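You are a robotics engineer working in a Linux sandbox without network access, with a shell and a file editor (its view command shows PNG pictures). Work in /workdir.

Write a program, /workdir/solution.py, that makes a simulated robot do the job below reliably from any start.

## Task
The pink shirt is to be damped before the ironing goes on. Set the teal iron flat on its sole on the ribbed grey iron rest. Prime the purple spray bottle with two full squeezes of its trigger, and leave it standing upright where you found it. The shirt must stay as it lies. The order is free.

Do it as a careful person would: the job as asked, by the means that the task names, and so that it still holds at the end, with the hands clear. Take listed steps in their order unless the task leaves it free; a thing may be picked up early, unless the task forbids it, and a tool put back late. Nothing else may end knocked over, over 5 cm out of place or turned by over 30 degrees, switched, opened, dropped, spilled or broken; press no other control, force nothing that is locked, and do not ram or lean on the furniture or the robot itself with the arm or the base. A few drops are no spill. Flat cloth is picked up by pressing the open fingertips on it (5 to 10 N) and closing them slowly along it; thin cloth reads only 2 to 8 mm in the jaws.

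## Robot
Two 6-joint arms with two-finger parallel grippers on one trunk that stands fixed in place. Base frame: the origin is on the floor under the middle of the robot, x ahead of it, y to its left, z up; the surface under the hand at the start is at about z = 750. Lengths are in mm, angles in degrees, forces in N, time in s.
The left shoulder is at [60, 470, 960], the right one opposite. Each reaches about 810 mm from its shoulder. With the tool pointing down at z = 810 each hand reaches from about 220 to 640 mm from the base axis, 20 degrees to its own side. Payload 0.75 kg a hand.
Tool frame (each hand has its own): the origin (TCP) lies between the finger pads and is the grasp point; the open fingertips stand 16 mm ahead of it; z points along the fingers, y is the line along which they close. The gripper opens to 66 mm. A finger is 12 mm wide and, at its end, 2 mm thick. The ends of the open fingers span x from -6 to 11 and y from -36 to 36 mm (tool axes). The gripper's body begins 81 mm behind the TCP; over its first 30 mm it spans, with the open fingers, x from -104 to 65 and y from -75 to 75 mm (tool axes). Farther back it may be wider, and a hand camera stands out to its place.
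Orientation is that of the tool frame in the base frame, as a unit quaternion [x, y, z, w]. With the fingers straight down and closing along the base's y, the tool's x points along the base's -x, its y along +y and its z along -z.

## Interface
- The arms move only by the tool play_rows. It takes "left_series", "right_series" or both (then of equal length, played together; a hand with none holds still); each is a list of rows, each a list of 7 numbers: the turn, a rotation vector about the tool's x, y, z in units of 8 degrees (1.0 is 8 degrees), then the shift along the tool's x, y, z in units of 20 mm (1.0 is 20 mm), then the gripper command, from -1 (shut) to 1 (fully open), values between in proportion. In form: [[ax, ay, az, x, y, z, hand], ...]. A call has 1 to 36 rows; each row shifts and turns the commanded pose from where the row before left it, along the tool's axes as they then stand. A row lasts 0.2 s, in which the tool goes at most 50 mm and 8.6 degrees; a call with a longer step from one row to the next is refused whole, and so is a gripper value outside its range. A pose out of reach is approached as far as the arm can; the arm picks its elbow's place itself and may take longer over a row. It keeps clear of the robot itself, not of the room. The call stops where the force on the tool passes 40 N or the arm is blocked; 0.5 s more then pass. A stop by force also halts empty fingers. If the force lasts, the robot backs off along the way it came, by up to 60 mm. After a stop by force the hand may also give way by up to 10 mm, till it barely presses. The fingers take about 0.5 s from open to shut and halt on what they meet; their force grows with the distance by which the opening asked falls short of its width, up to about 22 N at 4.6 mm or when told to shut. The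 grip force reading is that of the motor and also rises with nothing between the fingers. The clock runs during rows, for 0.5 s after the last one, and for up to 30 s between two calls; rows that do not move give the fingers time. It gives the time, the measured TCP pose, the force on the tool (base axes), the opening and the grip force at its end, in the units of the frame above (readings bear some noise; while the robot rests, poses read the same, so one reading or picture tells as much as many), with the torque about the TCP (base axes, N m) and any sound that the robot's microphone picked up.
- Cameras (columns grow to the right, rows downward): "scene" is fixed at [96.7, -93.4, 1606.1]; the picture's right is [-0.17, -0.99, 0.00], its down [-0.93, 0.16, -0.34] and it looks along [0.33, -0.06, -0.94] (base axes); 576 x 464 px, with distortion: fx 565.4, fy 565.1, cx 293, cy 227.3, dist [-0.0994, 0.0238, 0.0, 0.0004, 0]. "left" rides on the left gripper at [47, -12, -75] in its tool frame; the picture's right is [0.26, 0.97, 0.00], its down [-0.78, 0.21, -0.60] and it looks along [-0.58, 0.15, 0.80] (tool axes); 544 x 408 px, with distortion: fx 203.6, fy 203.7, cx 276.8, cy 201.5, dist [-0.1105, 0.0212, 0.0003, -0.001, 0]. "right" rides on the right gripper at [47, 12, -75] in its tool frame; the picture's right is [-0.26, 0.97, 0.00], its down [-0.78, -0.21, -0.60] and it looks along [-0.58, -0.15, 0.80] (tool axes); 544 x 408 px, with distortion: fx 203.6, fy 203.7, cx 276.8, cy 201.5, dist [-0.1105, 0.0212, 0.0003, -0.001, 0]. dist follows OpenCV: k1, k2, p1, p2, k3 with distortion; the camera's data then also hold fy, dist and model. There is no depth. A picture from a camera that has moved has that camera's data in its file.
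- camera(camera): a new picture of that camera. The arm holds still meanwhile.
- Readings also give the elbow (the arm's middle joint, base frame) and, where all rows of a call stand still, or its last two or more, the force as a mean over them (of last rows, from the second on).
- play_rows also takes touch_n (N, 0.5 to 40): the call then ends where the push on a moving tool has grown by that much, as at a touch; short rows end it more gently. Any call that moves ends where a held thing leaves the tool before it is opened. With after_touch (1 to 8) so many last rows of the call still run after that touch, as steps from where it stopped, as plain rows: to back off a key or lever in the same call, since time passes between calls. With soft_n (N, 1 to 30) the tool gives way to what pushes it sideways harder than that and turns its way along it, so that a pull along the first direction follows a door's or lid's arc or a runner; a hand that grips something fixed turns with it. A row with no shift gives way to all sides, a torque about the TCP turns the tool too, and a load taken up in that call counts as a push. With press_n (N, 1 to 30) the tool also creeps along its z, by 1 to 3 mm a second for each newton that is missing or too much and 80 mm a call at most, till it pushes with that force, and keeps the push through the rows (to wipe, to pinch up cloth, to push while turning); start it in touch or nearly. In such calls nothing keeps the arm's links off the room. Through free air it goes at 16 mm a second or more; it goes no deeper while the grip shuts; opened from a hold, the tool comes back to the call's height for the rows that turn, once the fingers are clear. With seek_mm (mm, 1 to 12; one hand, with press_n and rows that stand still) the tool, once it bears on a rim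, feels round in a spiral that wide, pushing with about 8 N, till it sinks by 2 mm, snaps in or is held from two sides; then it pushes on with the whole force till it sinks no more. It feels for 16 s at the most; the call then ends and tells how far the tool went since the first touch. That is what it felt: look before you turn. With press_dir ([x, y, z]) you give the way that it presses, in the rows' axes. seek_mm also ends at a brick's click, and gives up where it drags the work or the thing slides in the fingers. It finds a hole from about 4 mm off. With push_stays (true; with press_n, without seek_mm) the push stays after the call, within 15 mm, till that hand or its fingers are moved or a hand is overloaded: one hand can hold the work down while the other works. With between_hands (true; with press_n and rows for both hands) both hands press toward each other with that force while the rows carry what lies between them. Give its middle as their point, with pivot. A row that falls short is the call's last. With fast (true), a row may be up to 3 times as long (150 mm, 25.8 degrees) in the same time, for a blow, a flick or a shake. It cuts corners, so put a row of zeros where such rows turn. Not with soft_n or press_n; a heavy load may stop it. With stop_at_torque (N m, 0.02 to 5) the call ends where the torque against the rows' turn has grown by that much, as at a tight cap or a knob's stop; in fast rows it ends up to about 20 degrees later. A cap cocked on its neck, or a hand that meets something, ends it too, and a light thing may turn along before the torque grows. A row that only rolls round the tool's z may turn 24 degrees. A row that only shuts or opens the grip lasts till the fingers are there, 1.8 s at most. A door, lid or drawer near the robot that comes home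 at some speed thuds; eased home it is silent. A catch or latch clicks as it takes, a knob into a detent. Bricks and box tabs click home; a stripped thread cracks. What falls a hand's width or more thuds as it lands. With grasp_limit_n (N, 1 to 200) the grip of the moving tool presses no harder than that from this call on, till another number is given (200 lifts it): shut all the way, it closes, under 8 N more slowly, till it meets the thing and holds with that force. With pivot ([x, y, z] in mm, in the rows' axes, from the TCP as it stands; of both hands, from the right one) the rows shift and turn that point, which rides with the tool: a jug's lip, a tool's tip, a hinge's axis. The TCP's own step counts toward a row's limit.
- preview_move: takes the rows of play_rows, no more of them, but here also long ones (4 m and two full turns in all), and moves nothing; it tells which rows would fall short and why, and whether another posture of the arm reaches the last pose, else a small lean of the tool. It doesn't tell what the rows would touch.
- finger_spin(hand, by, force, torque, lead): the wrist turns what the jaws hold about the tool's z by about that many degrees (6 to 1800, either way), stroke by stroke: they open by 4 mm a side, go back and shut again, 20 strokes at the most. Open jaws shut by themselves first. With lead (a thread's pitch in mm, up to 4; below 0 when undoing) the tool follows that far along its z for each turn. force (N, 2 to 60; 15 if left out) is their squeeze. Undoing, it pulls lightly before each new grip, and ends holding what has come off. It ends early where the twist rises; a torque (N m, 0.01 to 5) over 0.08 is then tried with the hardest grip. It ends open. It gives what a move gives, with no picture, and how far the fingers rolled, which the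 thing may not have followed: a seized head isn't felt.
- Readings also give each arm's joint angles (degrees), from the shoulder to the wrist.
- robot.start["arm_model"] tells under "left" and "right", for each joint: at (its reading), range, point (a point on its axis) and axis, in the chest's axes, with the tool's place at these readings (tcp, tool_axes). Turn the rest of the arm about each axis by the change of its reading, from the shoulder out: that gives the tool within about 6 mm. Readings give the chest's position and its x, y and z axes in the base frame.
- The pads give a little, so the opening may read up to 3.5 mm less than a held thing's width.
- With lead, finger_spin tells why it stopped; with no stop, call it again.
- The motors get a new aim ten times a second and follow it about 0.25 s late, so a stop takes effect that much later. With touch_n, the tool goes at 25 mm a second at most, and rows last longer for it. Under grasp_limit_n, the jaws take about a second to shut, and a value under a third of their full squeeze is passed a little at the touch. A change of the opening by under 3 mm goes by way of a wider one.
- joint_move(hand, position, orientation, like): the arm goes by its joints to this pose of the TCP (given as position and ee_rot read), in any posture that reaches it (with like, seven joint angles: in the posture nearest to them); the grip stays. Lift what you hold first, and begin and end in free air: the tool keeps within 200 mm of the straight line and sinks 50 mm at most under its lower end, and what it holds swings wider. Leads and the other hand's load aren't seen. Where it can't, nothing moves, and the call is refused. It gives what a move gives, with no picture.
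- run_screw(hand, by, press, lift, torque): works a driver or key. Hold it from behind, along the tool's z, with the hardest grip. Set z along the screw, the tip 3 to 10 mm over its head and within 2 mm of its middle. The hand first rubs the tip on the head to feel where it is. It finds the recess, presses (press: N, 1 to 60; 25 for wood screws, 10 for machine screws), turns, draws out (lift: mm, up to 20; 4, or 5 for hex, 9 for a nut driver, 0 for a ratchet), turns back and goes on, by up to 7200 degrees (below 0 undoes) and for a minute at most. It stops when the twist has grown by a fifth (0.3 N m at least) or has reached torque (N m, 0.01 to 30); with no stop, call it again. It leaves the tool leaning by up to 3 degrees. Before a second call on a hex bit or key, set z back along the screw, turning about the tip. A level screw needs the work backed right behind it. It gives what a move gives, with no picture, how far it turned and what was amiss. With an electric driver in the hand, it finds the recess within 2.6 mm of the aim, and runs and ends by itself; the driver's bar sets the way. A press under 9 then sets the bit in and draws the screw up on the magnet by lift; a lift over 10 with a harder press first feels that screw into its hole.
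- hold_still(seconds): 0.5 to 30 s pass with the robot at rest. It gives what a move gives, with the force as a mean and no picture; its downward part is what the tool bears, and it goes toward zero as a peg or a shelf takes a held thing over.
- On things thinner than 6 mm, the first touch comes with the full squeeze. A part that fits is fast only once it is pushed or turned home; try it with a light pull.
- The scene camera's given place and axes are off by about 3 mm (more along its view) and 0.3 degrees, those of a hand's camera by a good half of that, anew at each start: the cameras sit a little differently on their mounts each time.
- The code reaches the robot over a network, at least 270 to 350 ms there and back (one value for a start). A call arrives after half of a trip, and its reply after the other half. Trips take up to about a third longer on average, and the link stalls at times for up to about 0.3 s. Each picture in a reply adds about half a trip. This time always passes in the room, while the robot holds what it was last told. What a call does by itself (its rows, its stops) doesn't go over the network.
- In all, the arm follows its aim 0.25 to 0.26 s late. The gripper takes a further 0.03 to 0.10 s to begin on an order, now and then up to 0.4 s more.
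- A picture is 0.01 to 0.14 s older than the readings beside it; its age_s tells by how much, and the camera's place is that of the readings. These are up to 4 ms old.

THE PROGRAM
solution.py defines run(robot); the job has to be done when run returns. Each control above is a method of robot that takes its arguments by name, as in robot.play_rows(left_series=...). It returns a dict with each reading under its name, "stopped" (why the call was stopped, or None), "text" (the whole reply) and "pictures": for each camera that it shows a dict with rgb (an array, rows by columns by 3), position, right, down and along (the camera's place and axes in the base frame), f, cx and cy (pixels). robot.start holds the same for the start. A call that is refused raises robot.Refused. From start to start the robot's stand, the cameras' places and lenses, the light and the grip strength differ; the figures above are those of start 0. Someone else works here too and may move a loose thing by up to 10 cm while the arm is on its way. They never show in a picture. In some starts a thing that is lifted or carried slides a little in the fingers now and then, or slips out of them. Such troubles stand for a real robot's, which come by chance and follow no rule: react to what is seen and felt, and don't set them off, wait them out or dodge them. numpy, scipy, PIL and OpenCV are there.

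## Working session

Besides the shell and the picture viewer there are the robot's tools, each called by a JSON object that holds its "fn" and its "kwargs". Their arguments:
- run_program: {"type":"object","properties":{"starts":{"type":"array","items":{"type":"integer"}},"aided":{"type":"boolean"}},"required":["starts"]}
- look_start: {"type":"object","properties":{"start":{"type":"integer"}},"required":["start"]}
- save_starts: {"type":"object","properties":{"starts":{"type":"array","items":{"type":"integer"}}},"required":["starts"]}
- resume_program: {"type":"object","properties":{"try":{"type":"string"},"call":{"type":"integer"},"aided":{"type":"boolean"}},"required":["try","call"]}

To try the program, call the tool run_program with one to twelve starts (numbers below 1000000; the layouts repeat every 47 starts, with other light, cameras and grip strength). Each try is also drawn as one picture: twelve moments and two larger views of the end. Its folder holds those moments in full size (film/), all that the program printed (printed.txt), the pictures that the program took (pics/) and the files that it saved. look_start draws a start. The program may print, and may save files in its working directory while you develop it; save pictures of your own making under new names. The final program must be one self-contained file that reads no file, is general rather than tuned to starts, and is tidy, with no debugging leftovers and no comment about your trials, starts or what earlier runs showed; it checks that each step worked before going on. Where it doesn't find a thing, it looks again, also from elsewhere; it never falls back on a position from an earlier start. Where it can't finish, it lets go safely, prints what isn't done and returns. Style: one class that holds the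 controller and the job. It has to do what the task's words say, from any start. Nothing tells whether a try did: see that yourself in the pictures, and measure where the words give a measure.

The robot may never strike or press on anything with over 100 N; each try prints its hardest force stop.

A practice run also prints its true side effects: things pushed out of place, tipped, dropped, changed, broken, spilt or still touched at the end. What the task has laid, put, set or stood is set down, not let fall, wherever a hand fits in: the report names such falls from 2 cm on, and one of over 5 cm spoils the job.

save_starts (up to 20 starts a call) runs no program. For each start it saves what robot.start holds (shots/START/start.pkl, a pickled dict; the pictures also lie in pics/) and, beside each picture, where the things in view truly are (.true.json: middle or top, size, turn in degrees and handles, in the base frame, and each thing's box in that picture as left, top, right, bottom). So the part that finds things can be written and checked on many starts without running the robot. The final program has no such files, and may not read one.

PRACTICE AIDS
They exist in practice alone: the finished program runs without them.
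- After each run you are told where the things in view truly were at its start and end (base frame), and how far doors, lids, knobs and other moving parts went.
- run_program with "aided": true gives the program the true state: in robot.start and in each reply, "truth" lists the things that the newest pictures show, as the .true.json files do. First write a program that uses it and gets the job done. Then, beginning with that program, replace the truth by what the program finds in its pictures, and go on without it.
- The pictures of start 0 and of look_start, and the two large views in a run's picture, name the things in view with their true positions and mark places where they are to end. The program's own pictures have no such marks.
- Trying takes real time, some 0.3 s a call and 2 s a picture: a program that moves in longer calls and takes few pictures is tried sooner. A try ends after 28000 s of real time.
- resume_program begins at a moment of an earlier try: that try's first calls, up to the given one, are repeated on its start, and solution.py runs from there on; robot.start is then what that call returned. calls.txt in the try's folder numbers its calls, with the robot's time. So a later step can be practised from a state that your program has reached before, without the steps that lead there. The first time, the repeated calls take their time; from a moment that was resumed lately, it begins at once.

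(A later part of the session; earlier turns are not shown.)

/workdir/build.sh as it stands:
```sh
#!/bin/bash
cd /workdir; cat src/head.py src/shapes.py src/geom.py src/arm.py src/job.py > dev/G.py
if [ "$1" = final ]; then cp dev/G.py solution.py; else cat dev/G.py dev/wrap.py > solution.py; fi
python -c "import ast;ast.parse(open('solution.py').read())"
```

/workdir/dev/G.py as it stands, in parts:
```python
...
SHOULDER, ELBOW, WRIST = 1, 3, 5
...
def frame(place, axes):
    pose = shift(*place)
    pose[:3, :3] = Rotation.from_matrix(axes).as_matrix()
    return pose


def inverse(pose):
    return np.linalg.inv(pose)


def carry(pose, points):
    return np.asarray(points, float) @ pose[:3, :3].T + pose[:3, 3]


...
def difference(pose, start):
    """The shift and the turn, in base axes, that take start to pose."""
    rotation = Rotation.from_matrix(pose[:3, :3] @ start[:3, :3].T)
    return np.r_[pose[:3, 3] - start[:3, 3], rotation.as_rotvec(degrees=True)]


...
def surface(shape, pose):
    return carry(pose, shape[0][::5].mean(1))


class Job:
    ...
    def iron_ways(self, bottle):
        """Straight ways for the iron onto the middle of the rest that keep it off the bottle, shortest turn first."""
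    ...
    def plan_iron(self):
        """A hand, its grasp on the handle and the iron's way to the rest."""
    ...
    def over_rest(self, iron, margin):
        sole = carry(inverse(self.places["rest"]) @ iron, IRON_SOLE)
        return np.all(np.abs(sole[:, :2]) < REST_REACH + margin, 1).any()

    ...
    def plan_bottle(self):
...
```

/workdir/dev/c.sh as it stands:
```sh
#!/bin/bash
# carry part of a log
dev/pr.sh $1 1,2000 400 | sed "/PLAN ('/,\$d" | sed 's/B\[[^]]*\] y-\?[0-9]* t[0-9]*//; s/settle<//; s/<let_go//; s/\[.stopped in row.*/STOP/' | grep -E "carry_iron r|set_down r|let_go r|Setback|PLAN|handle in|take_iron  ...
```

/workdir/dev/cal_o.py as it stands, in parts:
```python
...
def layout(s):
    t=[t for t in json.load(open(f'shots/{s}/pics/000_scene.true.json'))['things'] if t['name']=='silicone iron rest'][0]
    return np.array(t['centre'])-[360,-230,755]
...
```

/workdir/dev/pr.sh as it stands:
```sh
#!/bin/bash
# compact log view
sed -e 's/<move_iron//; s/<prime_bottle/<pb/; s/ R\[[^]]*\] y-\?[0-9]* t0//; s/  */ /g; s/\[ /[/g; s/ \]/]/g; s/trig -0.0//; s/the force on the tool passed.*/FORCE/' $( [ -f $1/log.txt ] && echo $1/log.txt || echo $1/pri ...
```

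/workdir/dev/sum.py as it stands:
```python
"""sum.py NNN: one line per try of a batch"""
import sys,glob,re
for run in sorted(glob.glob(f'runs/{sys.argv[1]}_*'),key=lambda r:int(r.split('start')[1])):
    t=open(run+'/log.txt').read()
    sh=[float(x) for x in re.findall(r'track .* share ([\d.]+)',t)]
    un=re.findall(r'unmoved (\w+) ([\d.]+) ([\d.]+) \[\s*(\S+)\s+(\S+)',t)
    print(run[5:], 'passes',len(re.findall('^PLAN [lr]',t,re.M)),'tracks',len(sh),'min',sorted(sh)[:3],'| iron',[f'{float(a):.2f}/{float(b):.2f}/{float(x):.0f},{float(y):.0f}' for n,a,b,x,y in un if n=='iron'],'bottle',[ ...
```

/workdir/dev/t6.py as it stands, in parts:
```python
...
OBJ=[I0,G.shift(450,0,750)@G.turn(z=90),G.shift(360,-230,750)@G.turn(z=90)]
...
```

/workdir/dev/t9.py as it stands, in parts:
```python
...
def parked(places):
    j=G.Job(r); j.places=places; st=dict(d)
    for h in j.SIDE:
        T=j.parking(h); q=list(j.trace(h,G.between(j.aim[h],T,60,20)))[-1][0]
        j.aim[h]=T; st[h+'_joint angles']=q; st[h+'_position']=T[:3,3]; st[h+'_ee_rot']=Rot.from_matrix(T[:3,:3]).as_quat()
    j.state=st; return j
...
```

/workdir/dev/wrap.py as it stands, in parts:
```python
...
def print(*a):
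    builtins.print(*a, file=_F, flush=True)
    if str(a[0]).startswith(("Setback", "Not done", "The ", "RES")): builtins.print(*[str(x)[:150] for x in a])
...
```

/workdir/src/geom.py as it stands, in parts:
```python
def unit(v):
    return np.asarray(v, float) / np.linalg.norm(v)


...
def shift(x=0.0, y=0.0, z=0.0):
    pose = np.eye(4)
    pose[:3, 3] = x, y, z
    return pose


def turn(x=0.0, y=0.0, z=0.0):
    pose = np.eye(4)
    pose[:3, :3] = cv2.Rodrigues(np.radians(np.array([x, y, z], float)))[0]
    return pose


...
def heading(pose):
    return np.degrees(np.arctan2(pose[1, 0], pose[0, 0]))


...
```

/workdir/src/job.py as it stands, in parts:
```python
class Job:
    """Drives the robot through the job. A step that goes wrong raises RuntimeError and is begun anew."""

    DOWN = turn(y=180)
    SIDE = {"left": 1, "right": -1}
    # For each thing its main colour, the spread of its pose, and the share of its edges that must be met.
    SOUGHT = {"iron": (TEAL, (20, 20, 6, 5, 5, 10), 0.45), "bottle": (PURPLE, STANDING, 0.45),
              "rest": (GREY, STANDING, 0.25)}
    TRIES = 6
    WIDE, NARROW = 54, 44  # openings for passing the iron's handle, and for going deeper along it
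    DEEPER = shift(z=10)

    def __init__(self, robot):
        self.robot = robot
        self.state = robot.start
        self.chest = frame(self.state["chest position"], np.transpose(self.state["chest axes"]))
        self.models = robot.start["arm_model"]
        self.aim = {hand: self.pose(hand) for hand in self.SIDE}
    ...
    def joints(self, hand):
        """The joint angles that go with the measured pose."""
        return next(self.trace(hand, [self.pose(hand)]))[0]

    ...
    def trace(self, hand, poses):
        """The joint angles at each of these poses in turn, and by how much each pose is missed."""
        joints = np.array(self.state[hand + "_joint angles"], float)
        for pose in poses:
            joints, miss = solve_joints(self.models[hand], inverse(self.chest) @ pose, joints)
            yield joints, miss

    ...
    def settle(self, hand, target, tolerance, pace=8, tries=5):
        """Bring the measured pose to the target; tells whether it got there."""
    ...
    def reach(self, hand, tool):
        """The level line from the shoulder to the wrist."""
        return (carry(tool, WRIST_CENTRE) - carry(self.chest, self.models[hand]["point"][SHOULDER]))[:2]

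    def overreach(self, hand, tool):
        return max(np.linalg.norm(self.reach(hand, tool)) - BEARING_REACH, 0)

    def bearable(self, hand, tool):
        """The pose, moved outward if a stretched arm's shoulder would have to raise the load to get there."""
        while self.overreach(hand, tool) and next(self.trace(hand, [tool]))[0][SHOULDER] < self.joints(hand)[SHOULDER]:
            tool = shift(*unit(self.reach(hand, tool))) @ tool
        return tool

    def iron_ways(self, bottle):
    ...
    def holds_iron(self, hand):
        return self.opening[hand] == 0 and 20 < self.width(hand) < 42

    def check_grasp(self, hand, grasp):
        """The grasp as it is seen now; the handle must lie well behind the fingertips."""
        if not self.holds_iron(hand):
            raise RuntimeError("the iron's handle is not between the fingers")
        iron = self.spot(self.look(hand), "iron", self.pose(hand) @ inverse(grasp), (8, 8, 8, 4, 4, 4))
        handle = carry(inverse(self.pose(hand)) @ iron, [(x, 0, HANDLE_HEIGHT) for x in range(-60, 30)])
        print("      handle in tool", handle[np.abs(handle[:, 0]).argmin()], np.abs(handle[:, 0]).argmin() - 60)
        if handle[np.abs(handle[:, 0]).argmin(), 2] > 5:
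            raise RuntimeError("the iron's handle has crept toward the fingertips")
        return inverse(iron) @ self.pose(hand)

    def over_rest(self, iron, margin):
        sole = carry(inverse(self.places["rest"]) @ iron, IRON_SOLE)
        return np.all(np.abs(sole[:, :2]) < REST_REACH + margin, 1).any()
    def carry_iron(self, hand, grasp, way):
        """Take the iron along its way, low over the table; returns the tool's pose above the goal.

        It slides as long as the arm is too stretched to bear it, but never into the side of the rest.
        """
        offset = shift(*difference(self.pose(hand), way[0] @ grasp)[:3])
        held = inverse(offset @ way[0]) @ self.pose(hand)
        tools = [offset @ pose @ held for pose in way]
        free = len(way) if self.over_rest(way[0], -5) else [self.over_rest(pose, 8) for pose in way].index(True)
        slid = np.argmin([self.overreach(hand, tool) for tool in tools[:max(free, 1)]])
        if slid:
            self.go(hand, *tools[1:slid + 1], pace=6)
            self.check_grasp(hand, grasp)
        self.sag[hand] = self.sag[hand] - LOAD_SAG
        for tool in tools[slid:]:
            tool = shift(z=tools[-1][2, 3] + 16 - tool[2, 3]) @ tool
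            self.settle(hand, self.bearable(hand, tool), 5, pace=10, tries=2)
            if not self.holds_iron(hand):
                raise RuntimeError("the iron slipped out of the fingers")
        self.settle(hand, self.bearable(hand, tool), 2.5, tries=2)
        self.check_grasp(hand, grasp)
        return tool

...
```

```bash
cd /workdir; python dev/sum.py 026; dev/c.sh runs/026_start41 150 | head -64; echo; dev/c.sh runs/026_start3 160 | head -24
```

```text
026_start3 passes 2 tracks 20 min [0.82, 0.83, 0.84] | iron ['0.91/0.15/-0,-1', '0.98/0.37/0,0', '0.90/1.00/-0,-0'] bottle ['0.96/1.00']
026_start5 passes 1 tracks 16 min [0.5, 0.79, 0.82] | iron ['0.89/0.09/0,-2', '0.94/1.00/0,-0'] bottle ['0.94/1.00']
026_start7 passes 1 tracks 15 min [0.76, 0.79, 0.81] | iron ['0.85/0.21/-0,0', '0.92/1.00/-0,0'] bottle ['0.89/1.00']
026_start8 passes 1 tracks 15 min [0.77, 0.78, 0.8] | iron ['0.00/0.04/0,0', '0.91/1.00/-0,0'] bottle ['0.95/1.00']
026_start13 passes 1 tracks 18 min [0.1, 0.71, 0.71] | iron ['0.74/0.18/0,0', '0.93/1.00/-0,0'] bottle ['0.92/1.00']
026_start38 passes 2 tracks 21 min [0.06, 0.76, 0.8] | iron ['0.67/0.12/0,1', '0.87/0.35/-1,-0', '0.95/1.00/0,0'] bottle ['0.96/1.00']
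026_start41 passes 4 tracks 29 min [0.8, 0.81, 0.82] | iron ['0.84/0.35/-0,-0', '0.78/0.33/0,0', '1.00/0.41/0,0', '1.00/0.52/0,-0', '0.91/1.00/0,-0'] bottle ['0.81/1.00']
026_start42 passes 1 tracks 15 min [0.81, 0.83, 0.83] | iron ['0.00/0.07/0,0', '0.97/1.00/-0,-0'] bottle ['0.95/1.00']
026_start43 passes 1 tracks 15 min [0.78, 0.83, 0.83] | iron ['0.78/0.34/0,0', '0.88/1.00/0,-0'] bottle ['0.84/1.00']
026_start44 passes 1 tracks 15 min [0.76, 0.76, 0.83] | iron ['0.82/0.37/-0,-0', '0.86/1.00/0,-0'] bottle ['0.86/1.00']
026_start45 passes 1 tracks 15 min [0.81, 0.84, 0.85] | iron ['0.00/0.07/0,0', '0.95/1.00/-0,0'] bottle ['0.95/1.00']
026_start46 passes 1 tracks 15 min [0.81, 0.83, 0.83] | iron ['0.84/0.37/0,0', '0.98/1.00/-0,-0'] bottle ['0.95/1.00']
 search 3 [504.9 -3.4 756.3] yaw 178.5 tilt 6.0 share 0.88
PLAN right [-40. 35. 0.] 9 [410.7 -129.7 761.] yaw 89.9 tilt 0.0
 . 33.6 take_iron r n3 [534.1 2.4 852.7] F [7 5 1] w 29.8 22.0 [44.8 45.8 71.3 1.2 16. -123.6] I[510, -6, 817] y178 t6 z745   
 handle in tool [-0. -0.3 -8.3] -18
 . 39.9 carry_iron r n23 [475.8 -73.1 862.7] F [-1 1 0] w 29.3 21.8 [56.1 37.1 87.1 -63.5 43.7 -26.1] I[457, -64, 820] y133 t0 z761   
 handle in tool [-0.1 -0.7 -8.9] -17
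 . 42.5 carry_iron r n5 [483. -77.2 873.1] F [-1 -2 -8] w 29.3 22.4 [55.2 37.1 83.7 -58. 46.9 -30.6] I[466, -69, 828] y128 t4 z760   
 . 44.6 carry_iron r n6 [465.7 -92.5 879.2] F [2 4 -7] w 31.9 22.0 [57.8 37.2 83.3 -58. 57.2 -22.6] I[461, -87, 822] y122 t8 z749   
 . 47.0 carry_iron r n7 [444.6 -108.1 881.4] F [5 10 -5] w 32.3 21.5 [60.1 37.1 83.9 -57.1 65.6 -16.2] I[447, -102, 821] y119 t1 z760   
 . 48.7 carry_iron r n4 [445.5 -111.7 883.3] F [5 14 -2] w 32.3 21.4 [59.6 36.6 84. -56. 65.6 -16.] I[448, -104, 823] y118 t3 z759   
 . 50.8 carry_iron r n6 [433.5 -127.1 893.4] F [7 16 8] w 32.1 21.8 [60.4 37.4 81.1 -53.4 75.3 -9.9] I[439, -112, 832] y120 t10 z755   
 . 52.8 carry_iron r n5 [426.3 -145. 863.2] F [-2 -5 0] w 0.2 17.4 [59.3 39.1 83.3 -50.4 75.1 -10.1] I[451, -107, 820] y123 t0 z761   STOP
Setback: stopped in row 5 (right hand): the held thing left the tool; the commanded pose is now the measured one
 . 54.5 let_go r n4 [427.2 -144. 861.6] F [7 11 -2] w 0.2 17.3 [59.3 39.1 83.6 -50.8 74.3 -9.5] I[451, -107, 820] y123 t0 z761   
 . 56.4 let_go r n4 [426.8 -144.1 860.6] F [4 7 -4] w 44.3 0.0 [59.3 39. 83.9 -50.8 73.9 -9.5] I[451, -107, 820] y123 t0 z761   
 . 58.4 move_iron r n6 [421.5 -139.4 869.2] F [4 7 -2] w 44.3 0.1 [60.1 38. 83.9 -50.6 74.6 -9.8] I[451, -107, 820] y123 t0 z761   
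 search 3 [451.8 -104.4 756.8] yaw 123.1 tilt 0.4 share 0.92
PLAN right [-35. 5. 0.] 4 [410.4 -131. 761.] yaw 90.1 tilt 0.0
 . 94.1 take_iron r n3 [469.3 -124.2 858.6] F [2 1 0] w 28.4 22.1 [43.9 26. 101.6 -30.4 20.2 -56.1] I[451, -106, 820] y123 t1 z760   
 handle in tool [-0.4 -1. -8.6] -23
 . 96.9 carry_iron r n6 [468. -125.9 876.1] F [0 0 -14] w 28.4 22.1 [44. 23.9 100.9 -27. 23.4 -59.8] I[450, -108, 838] y123 t1 z777   
 . 99.0 carry_iron r n6 [455.7 -133.7 896.2] F [-4 -5 -3] w 0.0 17.4 [47.1 20.3 103.5 -40.6 28.1 -35.5] I[443, -119, 820] y124 t0 z761   
 . 100.0 carry_iron r n5 [455.3 -134.1 895.6] F [-5 -5 -1] w 0.0 17.6 [47.2 20.3 103.5 -40.3 28.4 -35.9] I[443, -119, 820] y124 t0 z761   STOP
Setback: stopped in row 1 (right hand): the held thing left the tool; the commanded pose is now the measured one
 . 101.7 let_go r n4 [457. -134.6 897.2] F [-1 -2 -2] w 0.0 16.7 [47.2 20.3 103.5 -41.6 28.4 -34.3] I[443, -119, 820] y124 t0 z761   
 . 103.6 let_go r n4 [460.2 -133. 905.7] F [5 5 6] w 42.4 0.2 [47. 19.7 103.1 -42. 28.1 -34.7] I[442, -119, 820] y124 t0 z761   
 . 105.5 move_iron r n5 [453.1 -135.8 910.6] F [-4 -4 -4] w 43.5 0.0 [47.4 18.1 104.3 -41.2 28.8 -35.2] I[442, -119, 820] y124 t0 z761   
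 search 3 [443.8 -116.8 756.] yaw 124.2 tilt 0.5 share 0.92
PLAN right [-25. 0. 180.] 4 [410.2 -133.5 761.] yaw 90.2 tilt 0.0
 . 137.9 take_iron r n3 [461. -139.6 855.3] F [0 0 -1] w 28.8 22.1 [40.9 26.2 97.4 -6.9 31.7 98.5] I[442, -119, 820] y124 t0 z761   
 handle in tool [-0.4 -0.4 -9.3] -29
 . 140.9 carry_iron r n7 [448.1 -152.6 856.] F [8 4 0] w 28.8 22.9 [43. 24.1 101.1 -17.5 32.6 119.6] I[434, -128, 820] y113 t0 z761   
 handle in tool [-0.2 -0.2 -9.] -29
 . 143.7 carry_iron r n6 [444.2 -147.2 884.7] F [0 0 0] w 31.7 22.3 [43.8 20.9 100.1 -16.2 35.9 119.3] I[437, -125, 826] y113 t8 z754   
 . 145.3 carry_iron r n4 [446.6 -147.7 885.6] F [-10 -10 -1] w 31.4 22.2 [43.4 20.9 99.9 -15.6 35.6 118.3] I[439, -125, 826] y113 t9 z752   
 . 146.9 carry_iron r n6 [441.7 -150.5 894.7] F [-8 -7 4] w 0.0 17.6 [44.3 19.1 101.2 -18.7 36. 124.9] I[441, -124, 825] y115 t8 z753   STOP
Setback: stopped in row 4 (right hand): the held thing left the tool; the commanded pose is now the measured one
 . 148.5 let_go r n4 [443.1 -150.2 895.4] F [-6 -5 -3] w 0.0 16.8 [44.1 19.1 101.1 -18.3 35.8 124.6] I[433, -125, 820] y116 t0 z761   
 . 150.4 let_go r n4 [445.6 -150.2 899.4] F [-3 -4 2] w 44.0 0.0 [43.9 19. 100.6 -18.3 36.3 124.5] I[433, -125, 820] y116 t0 z761   
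 . 152.3 move_iron r n5 [442.6 -152.6 905.8] F [7 6 1] w 44.0 0.0 [44. 18. 100.6 -17.9 37.7 124.2] I[433, -125, 820] y116 t0 z761   
 search 3 [433.5 -121.8 759.3] yaw 116.0 tilt 0.2 share 0.92
PLAN right [-20. -10. 180.] 4 [410.2 -133.5 761.] yaw 90.1 tilt 0.0
 . 182.9 take_iron r n3 [449.9 -154.9 856.5] F [1 3 0] w 29.7 21.9 [37.2 24.8 98.4 7.7 36.3 89.8] I[433, -125, 820] y116 t0 z760   
 handle in tool [0.1 0.2 -7.9] -37
 . 185.7 carry_iron r n6 [440. -164.4 856.4] F [0 -2 0] w 29.7 21.7 [38.5 22.4 102.7 1.6 33.5 104.] I[428, -132, 820] y108 t0 z761   
 handle in tool [0.1 0. -8.3] -37
 . 188.2 carry_iron r n5 [435.3 -161.4 873.8] F [6 6 -10] w 29.2 22.5 [39.1 20.5 101.7 1.4 36.9 104.6] I[422, -129, 838] y109 t0 z778   
 . 190.1 carry_iron r n5 [423.8 -167.1 873.8] F [2 2 -12] w 29.2 22.8 [41. 18.4 105.1 -4.9 35.4 119.5] I[416, -133, 837] y100 t1 z777   
 . 192.1 carry_iron r n5 [412.5 -171.1 875.2] F [5 4 -11] w 29.2 22.0 [43.3 16.9 107.4 -11.9 35.9 135.3] I[409, -137, 838] y91 t1 z778   
 handle in tool [-0. 0.5 -8.4] -37
 . 195.0 set_down r n6 [411. -171.6 872.6] F [3 2 -8] w 29.2 21.9 [43.3 16.9 107.9 -11.8 35.2 136.] I[408, -137, 836] y91 t1 z775   
 . 197.0 set_down r n6 [410.8 -171.4 866.4] F [-2 -2 -9] w 29.2 21.8 [43.3 17.8 107.9 -11.8 34.7 135.5] I[407, -137, 829] y91 t1 z769   
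 . 199.1 set_down r n6 [411.6 -170.9 860.3] F [1 0 -9] w 29.2 22.2 [43.3 18.5 108.3 -12.4 33.4 136.4] I[409, -137, 823] y91 t1 z763   
 . 201.1 set_down r n6 [412.2 -170.8 857.3] F [-2 -2 -3] w 29.2 22.1 [43.3 18.7 108.7 -12.5 32.4 136.4] I[409, -137, 820] y91 t1 z761   
 . 203.2 set_down r n6 [412.7 -170.7 857.3] F [-13 -11 -2] w 29.2 21.9 [43.3 18.8 108.5 -12.9 32.5 137.] I[410, -137, 820] y91 t0 z761   
 . 205.3 set_down r n6 [413. -170. 855.] F [-9 -7 1] w 28.9 22.5 [43.3 19.1 108.7 -12.8 31.8 137.] I[410, -136, 820] y91 t0 z761   
 . 207.0 let_go r n4 [413. -170. 855.] F [-1 0 -2] w 28.8 22.2 [43.3 19.1 108.7 -12.7 31.8 136.9] I[410, -136, 820] y91 t0 z761   
 . 209.3 let_go r n4 [413.1 -170. 855.1] F [2 3 0] w 43.9 0.0 [43.2 19.1 108.7 -12.7 31.8 136.9] I[410, -136, 820] y91 t0 z761   
 . 211.3 move_iron r n6 [410.5 -172.5 863.5] F [2 2 -1] w 43.9 0.0 [43.3 17.5 109.4 -12.8 32.4 137.] I[410, -136, 820] y91 t0 z761   
 search 3 [410.5 -133.3 759.1] yaw 90.9 tilt 0.1 share 0.91

 search 3 [456.7 -53.2 749.8] yaw 178.3 tilt 5.6 share 0.92
PLAN right [-35. 30. 0.] 9 [360.2 -181.5 761.] yaw 89.9 tilt 0.0
 . 32.9 take_iron r n3 [486.5 -56.1 851.1] F [-1 -1 -1] w 30.5 25.4 [42.5 34.7 89.2 16.5 17.8 -141.1] I[461, -56, 817] y178 t6 z745   
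 handle in tool [0.4 0.3 -4.7] -18
 . 37.1 carry_iron r n13 [462. -94.8 858.7] F [0 -2 -2] w 30.2 26.0 [47.9 27.8 100.6 -46.3 19. -59.4] I[433, -81, 820] y155 t2 z755   
 handle in tool [0.2 0.1 -4.9] -18
 . 39.9 carry_iron r n6 [456.9 -98.5 876.] F [-2 -2 -12] w 31.5 26.1 [48. 25.3 100.1 -37.3 22.5 -69.1] I[430, -85, 827] y154 t13 z752   
 . 41.9 carry_iron r n6 [444.6 -116.4 881.4] F [5 7 -11] w 31.5 26.4 [51. 23.1 103.2 -50.5 29.7 -46.8] I[419, -99, 830] y144 t13 z757   
 . 44.0 carry_iron r n6 [429.6 -136.2 882.3] F [4 7 -13] w 31.5 25.9 [53.6 21.8 105.4 -54.2 37.7 -32.9] I[406, -115, 829] y133 t13 z756   
 . 46.0 carry_iron r n6 [414. -155.4 882.6] F [0 0 -12] w 31.7 25.7 [56. 21.5 106. -53.5 46.9 -23.1] I[393, -130, 829] y123 t12 z751   
 . 48.0 carry_iron r n6 [397.4 -171. 885.3] F [5 6 -7] w 31.7 26.0 [58.1 21.6 105.5 -51.2 55.8 -15.3] I[380, -143, 830] y113 t12 z753   
 . 50.0 carry_iron r n6 [380.1 -185.8 887.5] F [2 7 -3] w 32.6 25.8 [59.9 21.9 105.2 -48.8 63.5 -7.4] I[372, -154, 831] y109 t8 z754   
 . 51.7 carry_iron r n4 [379.6 -185.7 887.2] F [-6 -1 2] w 32.6 26.1 [59.9 21.9 105.2 -48.5 63.5 -7.6] I[372, -154, 830] y109 t8 z754   
 . 53.7 carry_iron r n6 [371.8 -202.5 889.1] F [5 4 6] w 32.1 25.9 [59.8 23.1 103.3 -45.5 70.9 -0.5] I[370, -167, 833] y103 t11 z749   
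 . 55.5 carry_iron r n5 [370.8 -204.3 889.5] F [12 13 12] w 32.1 26.3 [59.9 23. 103.8 -46. 71. 0.] I[369, -168, 833] y103 t12 z749   
 . 57.3 carry_iron r n5 [369.7 -203.5 889.5] F [0 1 0] w 32.1 26.1 [60.2 22.9 104. -46.1 71. -0.2] I[368, -168, 834] y104 t12 z749   STOP
Setback: stopped in row 5 (right hand): FORCE
 . 59.3 set_down r n6 [369.9 -202.9 888.1] F [12 12 13] w 32.2 26.3 [60.2 22.8 104.5 -46.6 70.2 0.1] I[367, -167, 832] y103 t10 z750   
 . 61.3 set_down r n6 [370.5 -202.6 887.3] F [3 9 22] w 32.4 25.9 [60.2 22.8 104.5 -46.6 69.9 0.7] I[368, -166, 831] y103 t9 z751   
 . 63.0 let_go r n4 [369.6 -201.8 887.1] F [-2 -2 -6] w 32.5 25.7 [60.2 22.8 104.5 -46.4 69.8 0.8] I[368, -166, 831] y102 t9 z752   
 . 65.0 let_go r n4 [370.3 -201.3 887.] F [4 7 -3] w 44.6 0.1 [60.2 22.8 104.5 -46.5 69.5 1.] I[367, -156, 820] y102 t0 z761   
 . 66.9 move_iron r n5 [366.3 -198.1 896.9] F [0 1 -2] w 44.6 0.0 [60.9 21.4 104.3 -45.9 70.4 1.] I[367, -156, 820] y102 t0 z761   
 search 3 [368.2 -152.8 753.5] yaw 102.7 tilt 0.2 share 0.95
PLAN right [-0. 0. 0.] 3 [358.5 -184.4 761.] yaw 90.1 tilt 0.0
```

```bash
cd /workdir; cat > dev/t18.py <<'E'
import sys,pickle,glob; sys.path.insert(0,'dev')
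import G,numpy as np
from scipy.spatial.transform import Rotation as R
np.set_printoptions(precision=0,suppress=True,linewidth=200)
for run in sorted(glob.glob('runs/023_*')+glob.glob('runs/025_*')+glob.glob('runs/026_*')):
    try: L=pickle.load(open(run+'/log.pkl','rb')); EV=pickle.load(open(run+'/ev.pkl','rb'))
    except Exception as e: continue
    last={k:out for k,n,g,out in EV if g is not None}; line=run[5:].replace('start','')
    for k,(pose,share) in last.items():
        tag,c,r,st=L[k]
        if 'check_grasp' not in tag: continue
        T=G.frame(st[c+'_position'],R.from_quat(st[c+'_ee_rot']).as_matrix()); g=G.inverse(pose)@T
        h=G.carry(G.inverse(g),[(x,0,103) for x in range(-60,30)]); z=h[np.abs(h[:,0]).argmin(),2]
        tr=[t for t in r['truth'] if t['name']=='iron']
        if 'take_iron' in tag: g0=g; line+=f" || F{st[c+'_grasp_force']:.0f} w{st[c+'_width']:.1f} z{z:.0f}"
        else:
            d=G.carry(g0@G.inverse(g),G.IRON_SOLE)-G.IRON_SOLE
            line+=f" > w{st[c+'_width']:.1f} z{z:.0f} sw{np.linalg.norm(G.difference(g,g0)[3:]):.0f} drop{-d[:,2].min():.0f}"+(f" [t{tr[0]['tilt']} z{tr[0]['foot_top_z'][0]:.0f}]" if tr else "")
    print(line[:230])
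E
python dev/t18.py
```

```text
023_1 || F33 w30.2 z-8 > w31.5 z0 sw3 drop7 [t4 z753] > w31.3 z2 sw7 drop11 [t6 z766]
023_19 || F23 w30.9 z-6 > w32.3 z3 sw3 drop7 [t2 z757] > w31.1 z13 sw12 drop20 [t7 z778]
023_22 || F22 w31.8 z-8 > w31.4 z-8 sw5 drop10 [t1 z761] > w31.4 z-8 sw4 drop7 [t1 z762]
023_23 || F24 w30.8 z-8 > w30.2 z-9 sw4 drop6 [t0 z760] > w29.8 z-9 sw5 drop8 [t3 z772]
023_24 || F33 w31.0 z-10 > w30.2 z-9 sw10 drop20 [t0 z761] > w30.2 z-8 sw11 drop24 [t6 z757]
023_25 || F33 w31.3 z-7 > w32.3 z-2 sw3 drop9 [t0 z760] > w32.2 z-2 sw5 drop14 [t7 z757]
023_26 || F29 w31.3 z-6 > w31.1 z-6 sw6 drop12 [t0 z761] > w30.3 z-5 sw9 drop17 [t7 z756]
023_27 || F33 w29.1 z-9 > w29.1 z-8 sw2 drop6 [t3 z753] || F32 w29.1 z-9 > w29.1 z-9 sw2 drop5 [t0 z760] || F33 w28.7 z-10 > w28.7 z-9 sw3 drop4 [t3 z777]
023_28 || F33 w29.7 z-9 > w29.6 z-8 sw1 drop1 [t3 z756] > w29.6 z-9 sw1 drop3 [t4 z774]
023_29 || F26 w28.5 z-10 > w28.4 z-10 sw1 drop0 [t1 z760] > w28.2 z-11 sw2 drop1 [t4 z786] || F26 w29.2 z-9 > w29.1 z-8 sw10 drop11 [t9 z762]
023_31 || F24 w30.8 z-8 > w30.0 z-10 sw5 drop7 [t0 z761] > w29.9 z-10 sw5 drop7 [t4 z769]
025_19 || F23 w29.8 z-10 > w29.4 z-9 sw3 drop2 [t0 z761] > w29.4 z-8 sw6 drop9 [t6 z777]
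025_29 || F26 w28.4 z-9 > w28.3 z-10 sw0 drop-0 [t1 z759] > w28.3 z-11 sw2 drop1 [t4 z789]
025_30 || F27 w29.7 z-7 > w29.6 z-7 sw2 drop5 [t0 z761] > w29.6 z-7 sw4 drop7 [t6 z781] || F26 w28.9 z-8 > w28.9 z-8 sw0 drop0 [t1 z761] > w28.9 z-8 sw0 drop1 [t1 z782]
025_32 || F33 w30.3 z-9 > w30.1 z-9 sw3 drop6 [t5 z749] > w30.2 z-8 sw4 drop9 [t8 z757]
025_33 || F20 w30.9 z-9 > w30.9 z-9 sw4 drop8 [t0 z761] > w31.0 z-7 sw6 drop14 [t4 z767]
025_34 || F23 w29.6 z-9 > w29.0 z-10 sw5 drop5 [t0 z761] > w29.0 z-9 sw5 drop6 [t4 z759]
025_35 || F30 w28.9 z-10 > w29.0 z-12 sw4 drop1 [t1 z759] > w28.9 z-12 sw5 drop5 [t4 z763] || F30 w28.9 z-10 > w33.0 z5 sw2 drop17 [t0 z761]
025_36 || F33 w30.4 z-7 > w29.6 z-7 sw9 drop15 [t0 z761] > w29.1 z-7 sw8 drop13 [t4 z758]
025_37 || F23 w29.2 z-10 > w29.2 z-10 sw1 drop2 [t0 z761] > w29.2 z-11 sw3 drop3 [t5 z793] || F23 w29.2 z-8 > w29.3 z-8 sw1 drop1 [t1 z784]
025_38 || F27 w30.3 z-9 > w30.0 z-9 sw3 drop2 [t1 z758] > w30.0 z-7 sw5 drop8 [t4 z779] || F26 w29.3 z-9 > w29.3 z-9 sw0 drop0 [t1 z776]
025_39 || F33 w29.9 z-9 > w29.4 z-9 sw3 drop4 [t4 z751] > w29.1 z-7 sw7 drop12 [t7 z756]
025_40 || F33 w29.7 z-10 > w29.2 z-9 sw2 drop4 [t0 z761] > w29.2 z-9 sw3 drop5 [t2 z775]
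026_13 || F21 w31.6 z-9 > w30.9 z-9 sw2 drop3 [t3 z756] > w30.5 z-8 sw5 drop8 [t3 z774]
026_3 || F25 w30.5 z-5 > w30.2 z-5 sw6 drop12 [t2 z755] || F26 w28.7 z-9 > w28.7 z-9 sw0 drop0 [t0 z761] > w28.7 z-9 sw0 drop0 [t0 z783]
026_38 || F26 w30.5 z-7 > w30.3 z-7 sw3 drop4 [t0 z761] > w30.3 z-6 sw6 drop11 [t6 z779] || F26 w30.2 z-8 > w30.2 z-7 sw0 drop1 [t1 z776]
026_41 || F22 w29.8 z-8 > w29.3 z-9 sw5 drop7 [t0 z761] || F22 w28.4 z-9 || F22 w28.8 z-9 > w28.8 z-9 sw0 drop1 [t0 z761] || F22 w29.7 z-8 > w29.7 z-8 sw1 drop0 [t0 z761] > w29.2 z-8 sw1 drop-0 [t1 z778]
026_42 || F28 w30.2 z-7 > w29.6 z-10 sw5 drop8 [t0 z761] > w29.7 z-9 sw6 drop12 [t3 z768]
026_43 || F21 w31.7 z-8 > w31.7 z-8 sw1 drop1 [t2 z757] > w31.7 z-6 sw5 drop12 [t6 z769]
026_44 || F33 w31.3 z-8 > w30.8 z-7 sw3 drop8 [t0 z761] > w30.8 z-7 sw4 drop10 [t2 z769]
026_45 || F32 w29.2 z-8 > w28.8 z-8 sw3 drop2 [t3 z756] > w28.5 z-7 sw6 drop11 [t4 z771]
026_46 || F26 w30.1 z-9 > w29.7 z-9 sw2 drop3 [t2 z756] > w29.4 z-8 sw5 drop9 [t4 z768]
026_5 || F33 w31.4 z-7 > w31.3 z-8 sw3 drop6 [t2 z757] > w31.4 z-7 sw5 drop10 [t2 z775]
026_7 || F23 w30.9 z-9 > w30.3 z-9 sw7 drop12 [t0 z761] > w30.9 z-8 sw5 drop11 [t7 z756]
026_8 || F33 w30.0 z-8 > w29.9 z-8 sw2 drop2 [t3 z757] > w30.0 z-8 sw1 drop2 [t3 z783]
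```

```bash
cd /workdir; python - <<'E'
def edit(path, pairs):
    s=open(path).read()
    for a,b in pairs:
        assert s.count(a)==1,(s.count(a),a)
        s=s.replace(a,b)
    open(path,'w').write(s)
edit('src/job.py',[
('''            if not self.holds_iron(hand):
                raise RuntimeError("the iron slipped out of the fingers")
        self.settle(hand, self.bearable(hand, tool), 2.5, tries=2)
        self.check_grasp(hand, grasp)
        return tool
''','''            self.check_grasp(hand, grasp)
        return tool
'''),
('''            raise RuntimeError("the iron's handle has crept toward the fingertips")
        return inverse(iron) @ self.pose(hand)
''','''            raise RuntimeError("the iron's handle has crept toward the fingertips")
        if np.linalg.norm(difference(iron @ grasp, self.pose(hand))[3:]) > 14:
            raise RuntimeError("the iron has swung in the fingers")
        return inverse(iron) @ self.pose(hand)
'''),
('''"""The grasp as it is seen now; the handle must lie well behind the fingertips."""''','''"""The grasp as it is seen now; it must be much like the given one, the handle well behind the fingertips."""'''),
('    TRIES = 6\n','    TRIES = 8\n'),
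('''        while self.overreach(hand, tool) and next(self.trace(hand, [tool]))[0][SHOULDER] < self.joints(hand)[SHOULDER]:
            tool = shift(*unit(self.reach(hand, tool))) @ tool
        return tool
''','''        shoulder = self.joints(hand)[SHOULDER]
        for _ in range(80):
            if not self.overreach(hand, tool) or next(self.trace(hand, [tool]))[0][SHOULDER] >= shoulder:
                break
            tool = shift(*unit(self.reach(hand, tool))) @ tool
        return tool
'''),
])
E
./build.sh; cat dev/t9.py; cat start0/pics/000_scene.true.json 2>/dev/null | head -c 600; ls shots | head -3; ls shots/0 shots/0/pics
```

```text
from t6 import *
class R:
    Refused=RuntimeError
    def preview_move(s,**k): return {'text':''}
d=pickle.load(open('shots/6/start.pkl','rb')); r=R(); r.start=d
def parked(places):
    j=G.Job(r); j.places=places; st=dict(d)
    for h in j.SIDE:
        T=j.parking(h); q=list(j.trace(h,G.between(j.aim[h],T,60,20)))[-1][0]
        j.aim[h]=T; st[h+'_joint angles']=q; st[h+'_position']=T[:3,3]; st[h+'_ee_rot']=Rot.from_matrix(T[:3,:3]).as_quat()
    j.state=st; return j
if __name__=='__main__':
  for s in range(6):
    L=G.shift(*layout(s)); j=parked(dict(zip(('iron','bottle','rest'),[L@T for T in OBJ])))
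    t=time.time(); out=j.plan_iron(); t=time.time()-t
    tools=[p@out[1] for p in out[2]]; Q=np.array([q for q,_ in j.trace(out[0],G.through([j.pose(out[0]),tools[0]],60,20)+tools[1:])])[-len(tools):]
    b=G.surface(j.shapes['bottle'],j.places['bottle'])
    print(layout(s),out[0],Rot.from_matrix((out[1]@G.inverse(j.DOWN))[:3,:3]).as_euler('XYZ',degrees=True),len(out[2]),round(G.heading(out[2][-1])),'t',round(t,1),'clear',round(min(G.hand_clearance(t,b,56) for t in tools)))
    print('   sh',Q[:,1].round(),'el',Q[:,3].round(),'wr',Q[:,5].round(),'over',np.round([j.overreach(out[0],t) for t in tools]))
    j.places['iron']=out[2][-1]; print('    ',j.plan_bottle())
0
1
10
shots/0:
pics
start.pkl

shots/0/pics:
000_left.json
000_left.png
000_left.true.json
000_right.json
000_right.png
000_right.true.json
000_scene.json
000_scene.png
000_scene.true.json
```

{"fn": "look_start", "kwargs": {"start": 1}}

```text
time: 0.0
left_position: [336.9, 108.3, 977.2]
left_ee_rot: [0.001, 1.0, 0.006, -0.004]
left_contact_force: [-1.3, -0.7, 0.6]
left_moment: [-0.01, 0.03, -0.01]
left_width: 66.1
left_grasp_force: 0.1
left_joint angles: [52.5, 20.6, 0.0, 77.6, 0.0, 82.7, 52.4]
left_elbow: [156.3, 344.4, 1219.6]
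right_position: [376.2, -183.2, 1017.5]
right_ee_rot: [0.0, 1.0, -0.004, -0.004]
right_contact_force: [-0.2, -0.5, -0.4]
right_moment: [0.04, -0.08, -0.01]
right_width: 66.2
right_grasp_force: 0.1
right_joint angles: [42.2, 13.9, 0.0, 79.8, 0.0, 87.0, 42.1]
right_elbow: [154.5, -383.5, 1237.8]
chest position: [-0.1, 0.1, 960.0]
chest axes: [[1.0, -0.0002, 0.0], [0.0002, 1.0, 0.0], [0.0, 0.0, 1.0]]
pictures: runs/027_start1/pics/000_scene.png, runs/027_start1/pics/000_right.png, runs/027_start1/pics/000_left.png
```

View /workdir/runs/027_start1/pics/000_scene.png

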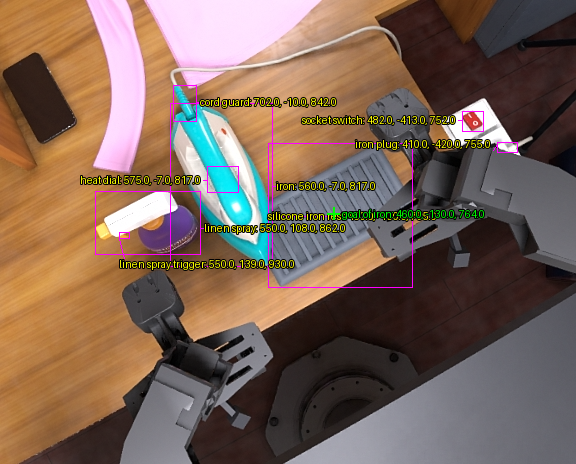

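```bash
cd /workdir; cat dev/t6.py | head -30; grep -l "search(" dev/t*.py; cat dev/t8.py | head -30
```

```text
from cal import *
import json
I0=G.turn(z=178.5)@G.turn(y=-6.3); I0[:3,3]=np.array([460,-107,817])-59*I0[:3,2]
OBJ=[I0,G.shift(450,0,750)@G.turn(z=90),G.shift(360,-230,750)@G.turn(z=90)]
def layout(s):
    t=[t for t in json.load(open(f'shots/{s}/pics/000_scene.true.json'))['things'] if t['name']=='silicone iron rest'][0]
    return np.array(t['centre'])-[360,-230,755]
S=(G.iron_shape(),G.bottle_shape(),G.rest_shape())
if __name__=='__main__':
  for s in range(36):
    p=pickle.load(open(f'shots/{s}/start.pkl','rb'))['pictures']['scene']; out=''
    for sh,c,T in zip(S,(G.TEAL,G.PURPLE,G.GREY),OBJ):
        t=time.time(); pose,share=G.search(p,sh,c,750); d=G.difference(pose,G.shift(*layout(s))@T)
        if c==G.GREY: d=G.difference(pose@G.turn(z=180),G.shift(*layout(s))@T) if abs(d[5])>90 else d
        out+=f' | {share:.2f} {time.time()-t:.1f}s '+' '.join(f'{x:5.1f}' for x in (d if c==G.TEAL else d[[0,1,5]]))
    print(f'{s:2d}',out,flush=True)
dev/t6.py
dev/t7.py
from cal import *
for s in range(36):
    d=pickle.load(open(f'shots/{s}/start.pkl','rb')); p=d['pictures']['scene']; print(s,p['position'],'L',np.array(d['left_position']),np.array(d['left_ee_rot']),'R',np.array(d['right_position']),np.array(d['right_ee_rot']))
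print(d['arm_model'])
```

```bash
cd /workdir; cat > dev/t19.py <<'E'
from t9 import *
from multiprocessing import Pool
from scipy.spatial.distance import cdist
def one(i):
    rng=np.random.default_rng(i); s=i%6; which=('iron','bottle','iron','bottle','rest')[(i//6)%5]
    L=G.shift(*layout(s))
    while True:
        P=dict(zip(('iron','bottle','rest'),[L@T for T in OBJ]))
        a=rng.uniform(0,2*np.pi); d=rng.uniform(30,100)*np.array([np.cos(a),np.sin(a)])
        P[which]=G.shift(*d)@P[which]@G.turn(z=rng.uniform(-15,15))
        j=parked(P)
        if which!='bottle' and not j.over_rest(P['iron'],0): P['iron']=G.shift(*P['iron'][:2,3],750)@G.turn(z=G.heading(P['iron']))
        sf={n:G.surface(j.shapes[n],P[n]) for n in P}
        if cdist(sf['iron'][:,:2],sf['bottle'][:,:2]).min()>10 and cdist(sf['rest'][:,:2],sf['bottle'][:,:2]).min()>10 and sf['rest'][:,0].min()>L[0,3]+280 and P['iron'][0,3]>L[0,3]+400: break
    res=f'{i} L{layout(s)[:2]} {which} {d.round()}'; t=time.time()
    try:
        out=j.plan_iron(); res+=f" {out[0]} {Rot.from_matrix((out[1]@G.inverse(j.DOWN))[:3,:3]).as_euler('XYZ',degrees=True).round()} goal {G.heading(out[2][-1]):.0f} over {j.overreach(out[0],P['iron']@out[1]):.0f}"
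        j.places['iron']=out[2][-1]
    except RuntimeError as e: res+=f' IRON FAIL ways {len(list(j.iron_ways(sf["bottle"])))}'
    try: res+=f' {j.plan_bottle()}'
    except RuntimeError as e: res+=' BOTTLE FAIL'
    return res+f' {time.time()-t:.0f}s'
for r in Pool(2).imap(one,range(60)): print(r,flush=True)
E
OMP_NUM_THREADS=1 timeout 560 python dev/t19.py
```

```text
0 L[0. 0.] iron [-32. -37.] right [-20.  20.  -0.] goal 90 over 0 ('left', 1, 0) 1s
1 L[100. 100.] iron [ 49. -16.] IRON FAIL ways 1 ('left', 1, 0) 26s
2 L[100.  50.] iron [-38. -58.] right [-35.  35.   0.] goal 90 over 32 ('left', 1, 0) 1s
3 L[ 0. 50.] iron [-32. -18.] right [-35.  25.   0.] goal 90 over 1 ('left', 1, 0) 1s
4 L[50. 50.] iron [ 62. -23.] right [-25.  45. 180.] goal 90 over 89 ('left', 1, 0) 1s
5 L[ 50. 100.] iron [ 29. -81.] right [-35.  35.   0.] goal 90 over 62 ('left', 1, 0) 1s
6 L[0. 0.] bottle [-52. -13.] right [-25.   5. 180.] goal 90 over 80 ('left', 1, 0) 2s
7 L[100. 100.] bottle [ 8. 50.] right [-35.  45. 180.] goal -90 over 118 ('left', 1, 0) 37s
8 L[100.  50.] bottle [-46.  88.] right [-35.  40.   0.] goal 90 over 90 ('left', 1, 0) 1s
9 L[ 0. 50.] bottle [-59.  25.] right [-35.  30.   0.] goal 90 over 29 ('left', 1, 0) 1s
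10 L[50. 50.] bottle [39. 53.] right [-35.  40.   0.] goal 90 over 52 ('left', 1, 0) 1s
11 L[ 50. 100.] bottle [45. 47.] right [-40.  35.   0.] goal 90 over 84 ('left', 1, 0) 1s
12 L[0. 0.] iron [-18. -33.] right [-20.  25. 180.] goal 90 over 3 ('left', 1, 0) 1s
13 L[100. 100.] iron [ 59. -67.] right [-30.  40.   0.] goal 90 over 136 ('left', 1, 0) 36s
14 L[100.  50.] iron [ 27. -48.] right [-35.  40.   0.] goal 90 over 85 ('left', 1, 0) 1s
15 L[ 0. 50.] iron [-31. -82.] right [-20.  20.  -0.] goal 90 over 1 ('left', 1, 0) 1s
16 L[50. 50.] iron [ 63. -64.] right [-40.  35.   0.] goal 90 over 62 ('left', 1, 0) 1s
17 L[ 50. 100.] iron [ 23. -34.] right [-40.  35.   0.] goal 90 over 79 ('left', 1, 0) 1s
18 L[0. 0.] bottle [-65.  47.] right [-30.  30.  -0.] goal 90 over 5 ('left', 1, 0) 1s
19 L[100. 100.] bottle [-83.  45.] right [-35.  45. 180.] goal -90 over 118 ('left', 1, 0) 29s
20 L[100.  50.] bottle [-12.  61.] right [-35.  40.   0.] goal 90 over 90 ('left', 1, 0) 1s
21 L[ 0. 50.] bottle [63. 39.] right [-35.  30.   0.] goal 90 over 29 ('left', 1, 0) 1s
22 L[50. 50.] bottle [-29.  33.] right [-35.  40.   0.] goal 90 over 52 ('left', 1, 0) 1s
23 L[ 50. 100.] bottle [57. 50.] right [-40.  35.   0.] goal 90 over 84 ('left', 1, 0) 1s
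24 L[0. 0.] rest [ 25. -26.] right [-30.  30.  -0.] goal 97 over 5 ('left', 1, 0) 1s
25 L[100. 100.] rest [16. 25.] right [-40.  30.   0.] goal 81 over 128 ('left', 1, 0) 12s
26 L[100.  50.] rest [29. 58.] right [-40.  25.   0.] goal 85 over 108 ('left', 1, 0) 5s
27 L[ 0. 50.] rest [44.  3.] right [-35.  30.   0.] goal 84 over 29 ('left', 1, 0) 1s
28 L[50. 50.] rest [ 55. -74.] right [-30.  35.   0.] goal 98 over 48 ('left', 1, 0) 1s
29 L[ 50. 100.] rest [62. 20.] right [-40.  30.   0.] goal 91 over 90 ('left', 1, 0) 6s
30 L[0. 0.] iron [-40. -26.] right [-20.  20.  -0.] goal 90 over 0 ('left', 1, 0) 1s
31 L[100. 100.] iron [ 29. -20.] right [-40.  40.   0.] goal 90 over 124 ('left', 1, 0) 14s
32 L[100.  50.] iron [ 75. -16.] right [-35.  45.  -0.] goal 90 over 135 ('left', 1, 0) 17s
33 L[ 0. 50.] iron [  3. -68.] right [-30.  25.   0.] goal 90 over 3 ('left', 1, 0) 1s
34 L[50. 50.] iron [91.  2.] right [-40.  30.   0.] goal 90 over 108 ('left', 1, 0) 14s
35 L[ 50. 100.] iron [ 35. -12.] right [-40.  25.   0.] goal 90 over 111 ('left', 1, 0) 5s
36 L[0. 0.] bottle [24. 52.] right [-30.  30.  -0.] goal 90 over 5 ('left', 1, 0) 1s
37 L[100. 100.] bottle [34. -4.] right [-40.  40.   0.] goal 90 over 115 ('left', 1, 0) 11s
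38 L[100.  50.] bottle [-47.   4.] right [-40.  35.   0.] goal 90 over 89 ('left', 1, 0) 1s
39 L[ 0. 50.] bottle [-68.  -1.] right [-35.  20.   0.] goal 90 over 47 ('left', 1, 0) 1s
40 L[50. 50.] bottle [73. 29.] right [-35.  40.   0.] goal 90 over 52 ('left', 1, 0) 1s
41 L[ 50. 100.] bottle [-72.  -5.] right [-40.  20.   0.] goal 90 over 108 ('left', 1, 0) 8s
42 L[0. 0.] iron [  9. -60.] right [-15.  30. 180.] goal 90 over 2 ('left', 1, 0) 1s
43 L[100. 100.] iron [-19. -27.] right [-40.  30.   0.] goal 90 over 94 ('left', 1, 0) 1s
44 L[100.  50.] iron [41. -8.] right [-30.  45.   0.] goal 90 over 116 ('left', 1, 0) 7s
45 L[ 0. 50.] iron [ 25. -61.] right [-20.  45.   0.] goal 90 over 5 ('left', 1, 0) 1s
46 L[50. 50.] iron [ 29. -20.] right [-40.  35.   0.] goal 90 over 60 ('left', 1, 0) 1s
47 L[ 50. 100.] iron [ -4. -83.] right [-35.  35.   0.] goal 90 over 34 ('left', 1, 0) 1s
48 L[0. 0.] bottle [-55.  46.] right [-30.  30.  -0.] goal 90 over 5 ('left', 1, 0) 1s
49 L[100. 100.] bottle [-47.  54.] right [-35.  45. 180.] goal -90 over 118 ('left', 1, 0) 28s
50 L[100.  50.] bottle [63. 27.] right [-35.  40.   0.] goal 90 over 90 ('left', 1, 0) 1s
51 L[ 0. 50.] bottle [15. 84.] right [-35.  30.   0.] goal 90 over 29 ('left', 1, 0) 1s
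52 L[50. 50.] bottle [68.  3.] right [-35.  40.   0.] goal 90 over 52 ('left', 1, 8) 1s
53 L[ 50. 100.] bottle [80.  6.] right [-40.  35.   0.] goal 90 over 84 ('left', 1, 0) 1s
54 L[0. 0.] rest [11. 65.] right [-35.  20.   0.] goal 77 over 17 ('left', 1, 0) 1s
55 L[100. 100.] rest [ 45. -79.] right [-35.  35.   0.] goal 82 over 110 ('left', 1, 0) 11s
56 L[100.  50.] rest [-2. 32.] right [-40.  35.   0.] goal 93 over 89 ('left', 1, 0) 1s
57 L[ 0. 50.] rest [ 92. -31.] right [-35.  30.   0.] goal 91 over 29 ('left', 1, 0) 1s
58 L[50. 50.] rest [-14.  37.] right [-35.  40.   0.] goal 91 over 52 ('left', 1, 0) 1s
59 L[ 50. 100.] rest [98.  4.] right [-40.  20.   0.] goal 78 over 108 ('left', 1, 0) 10s
```

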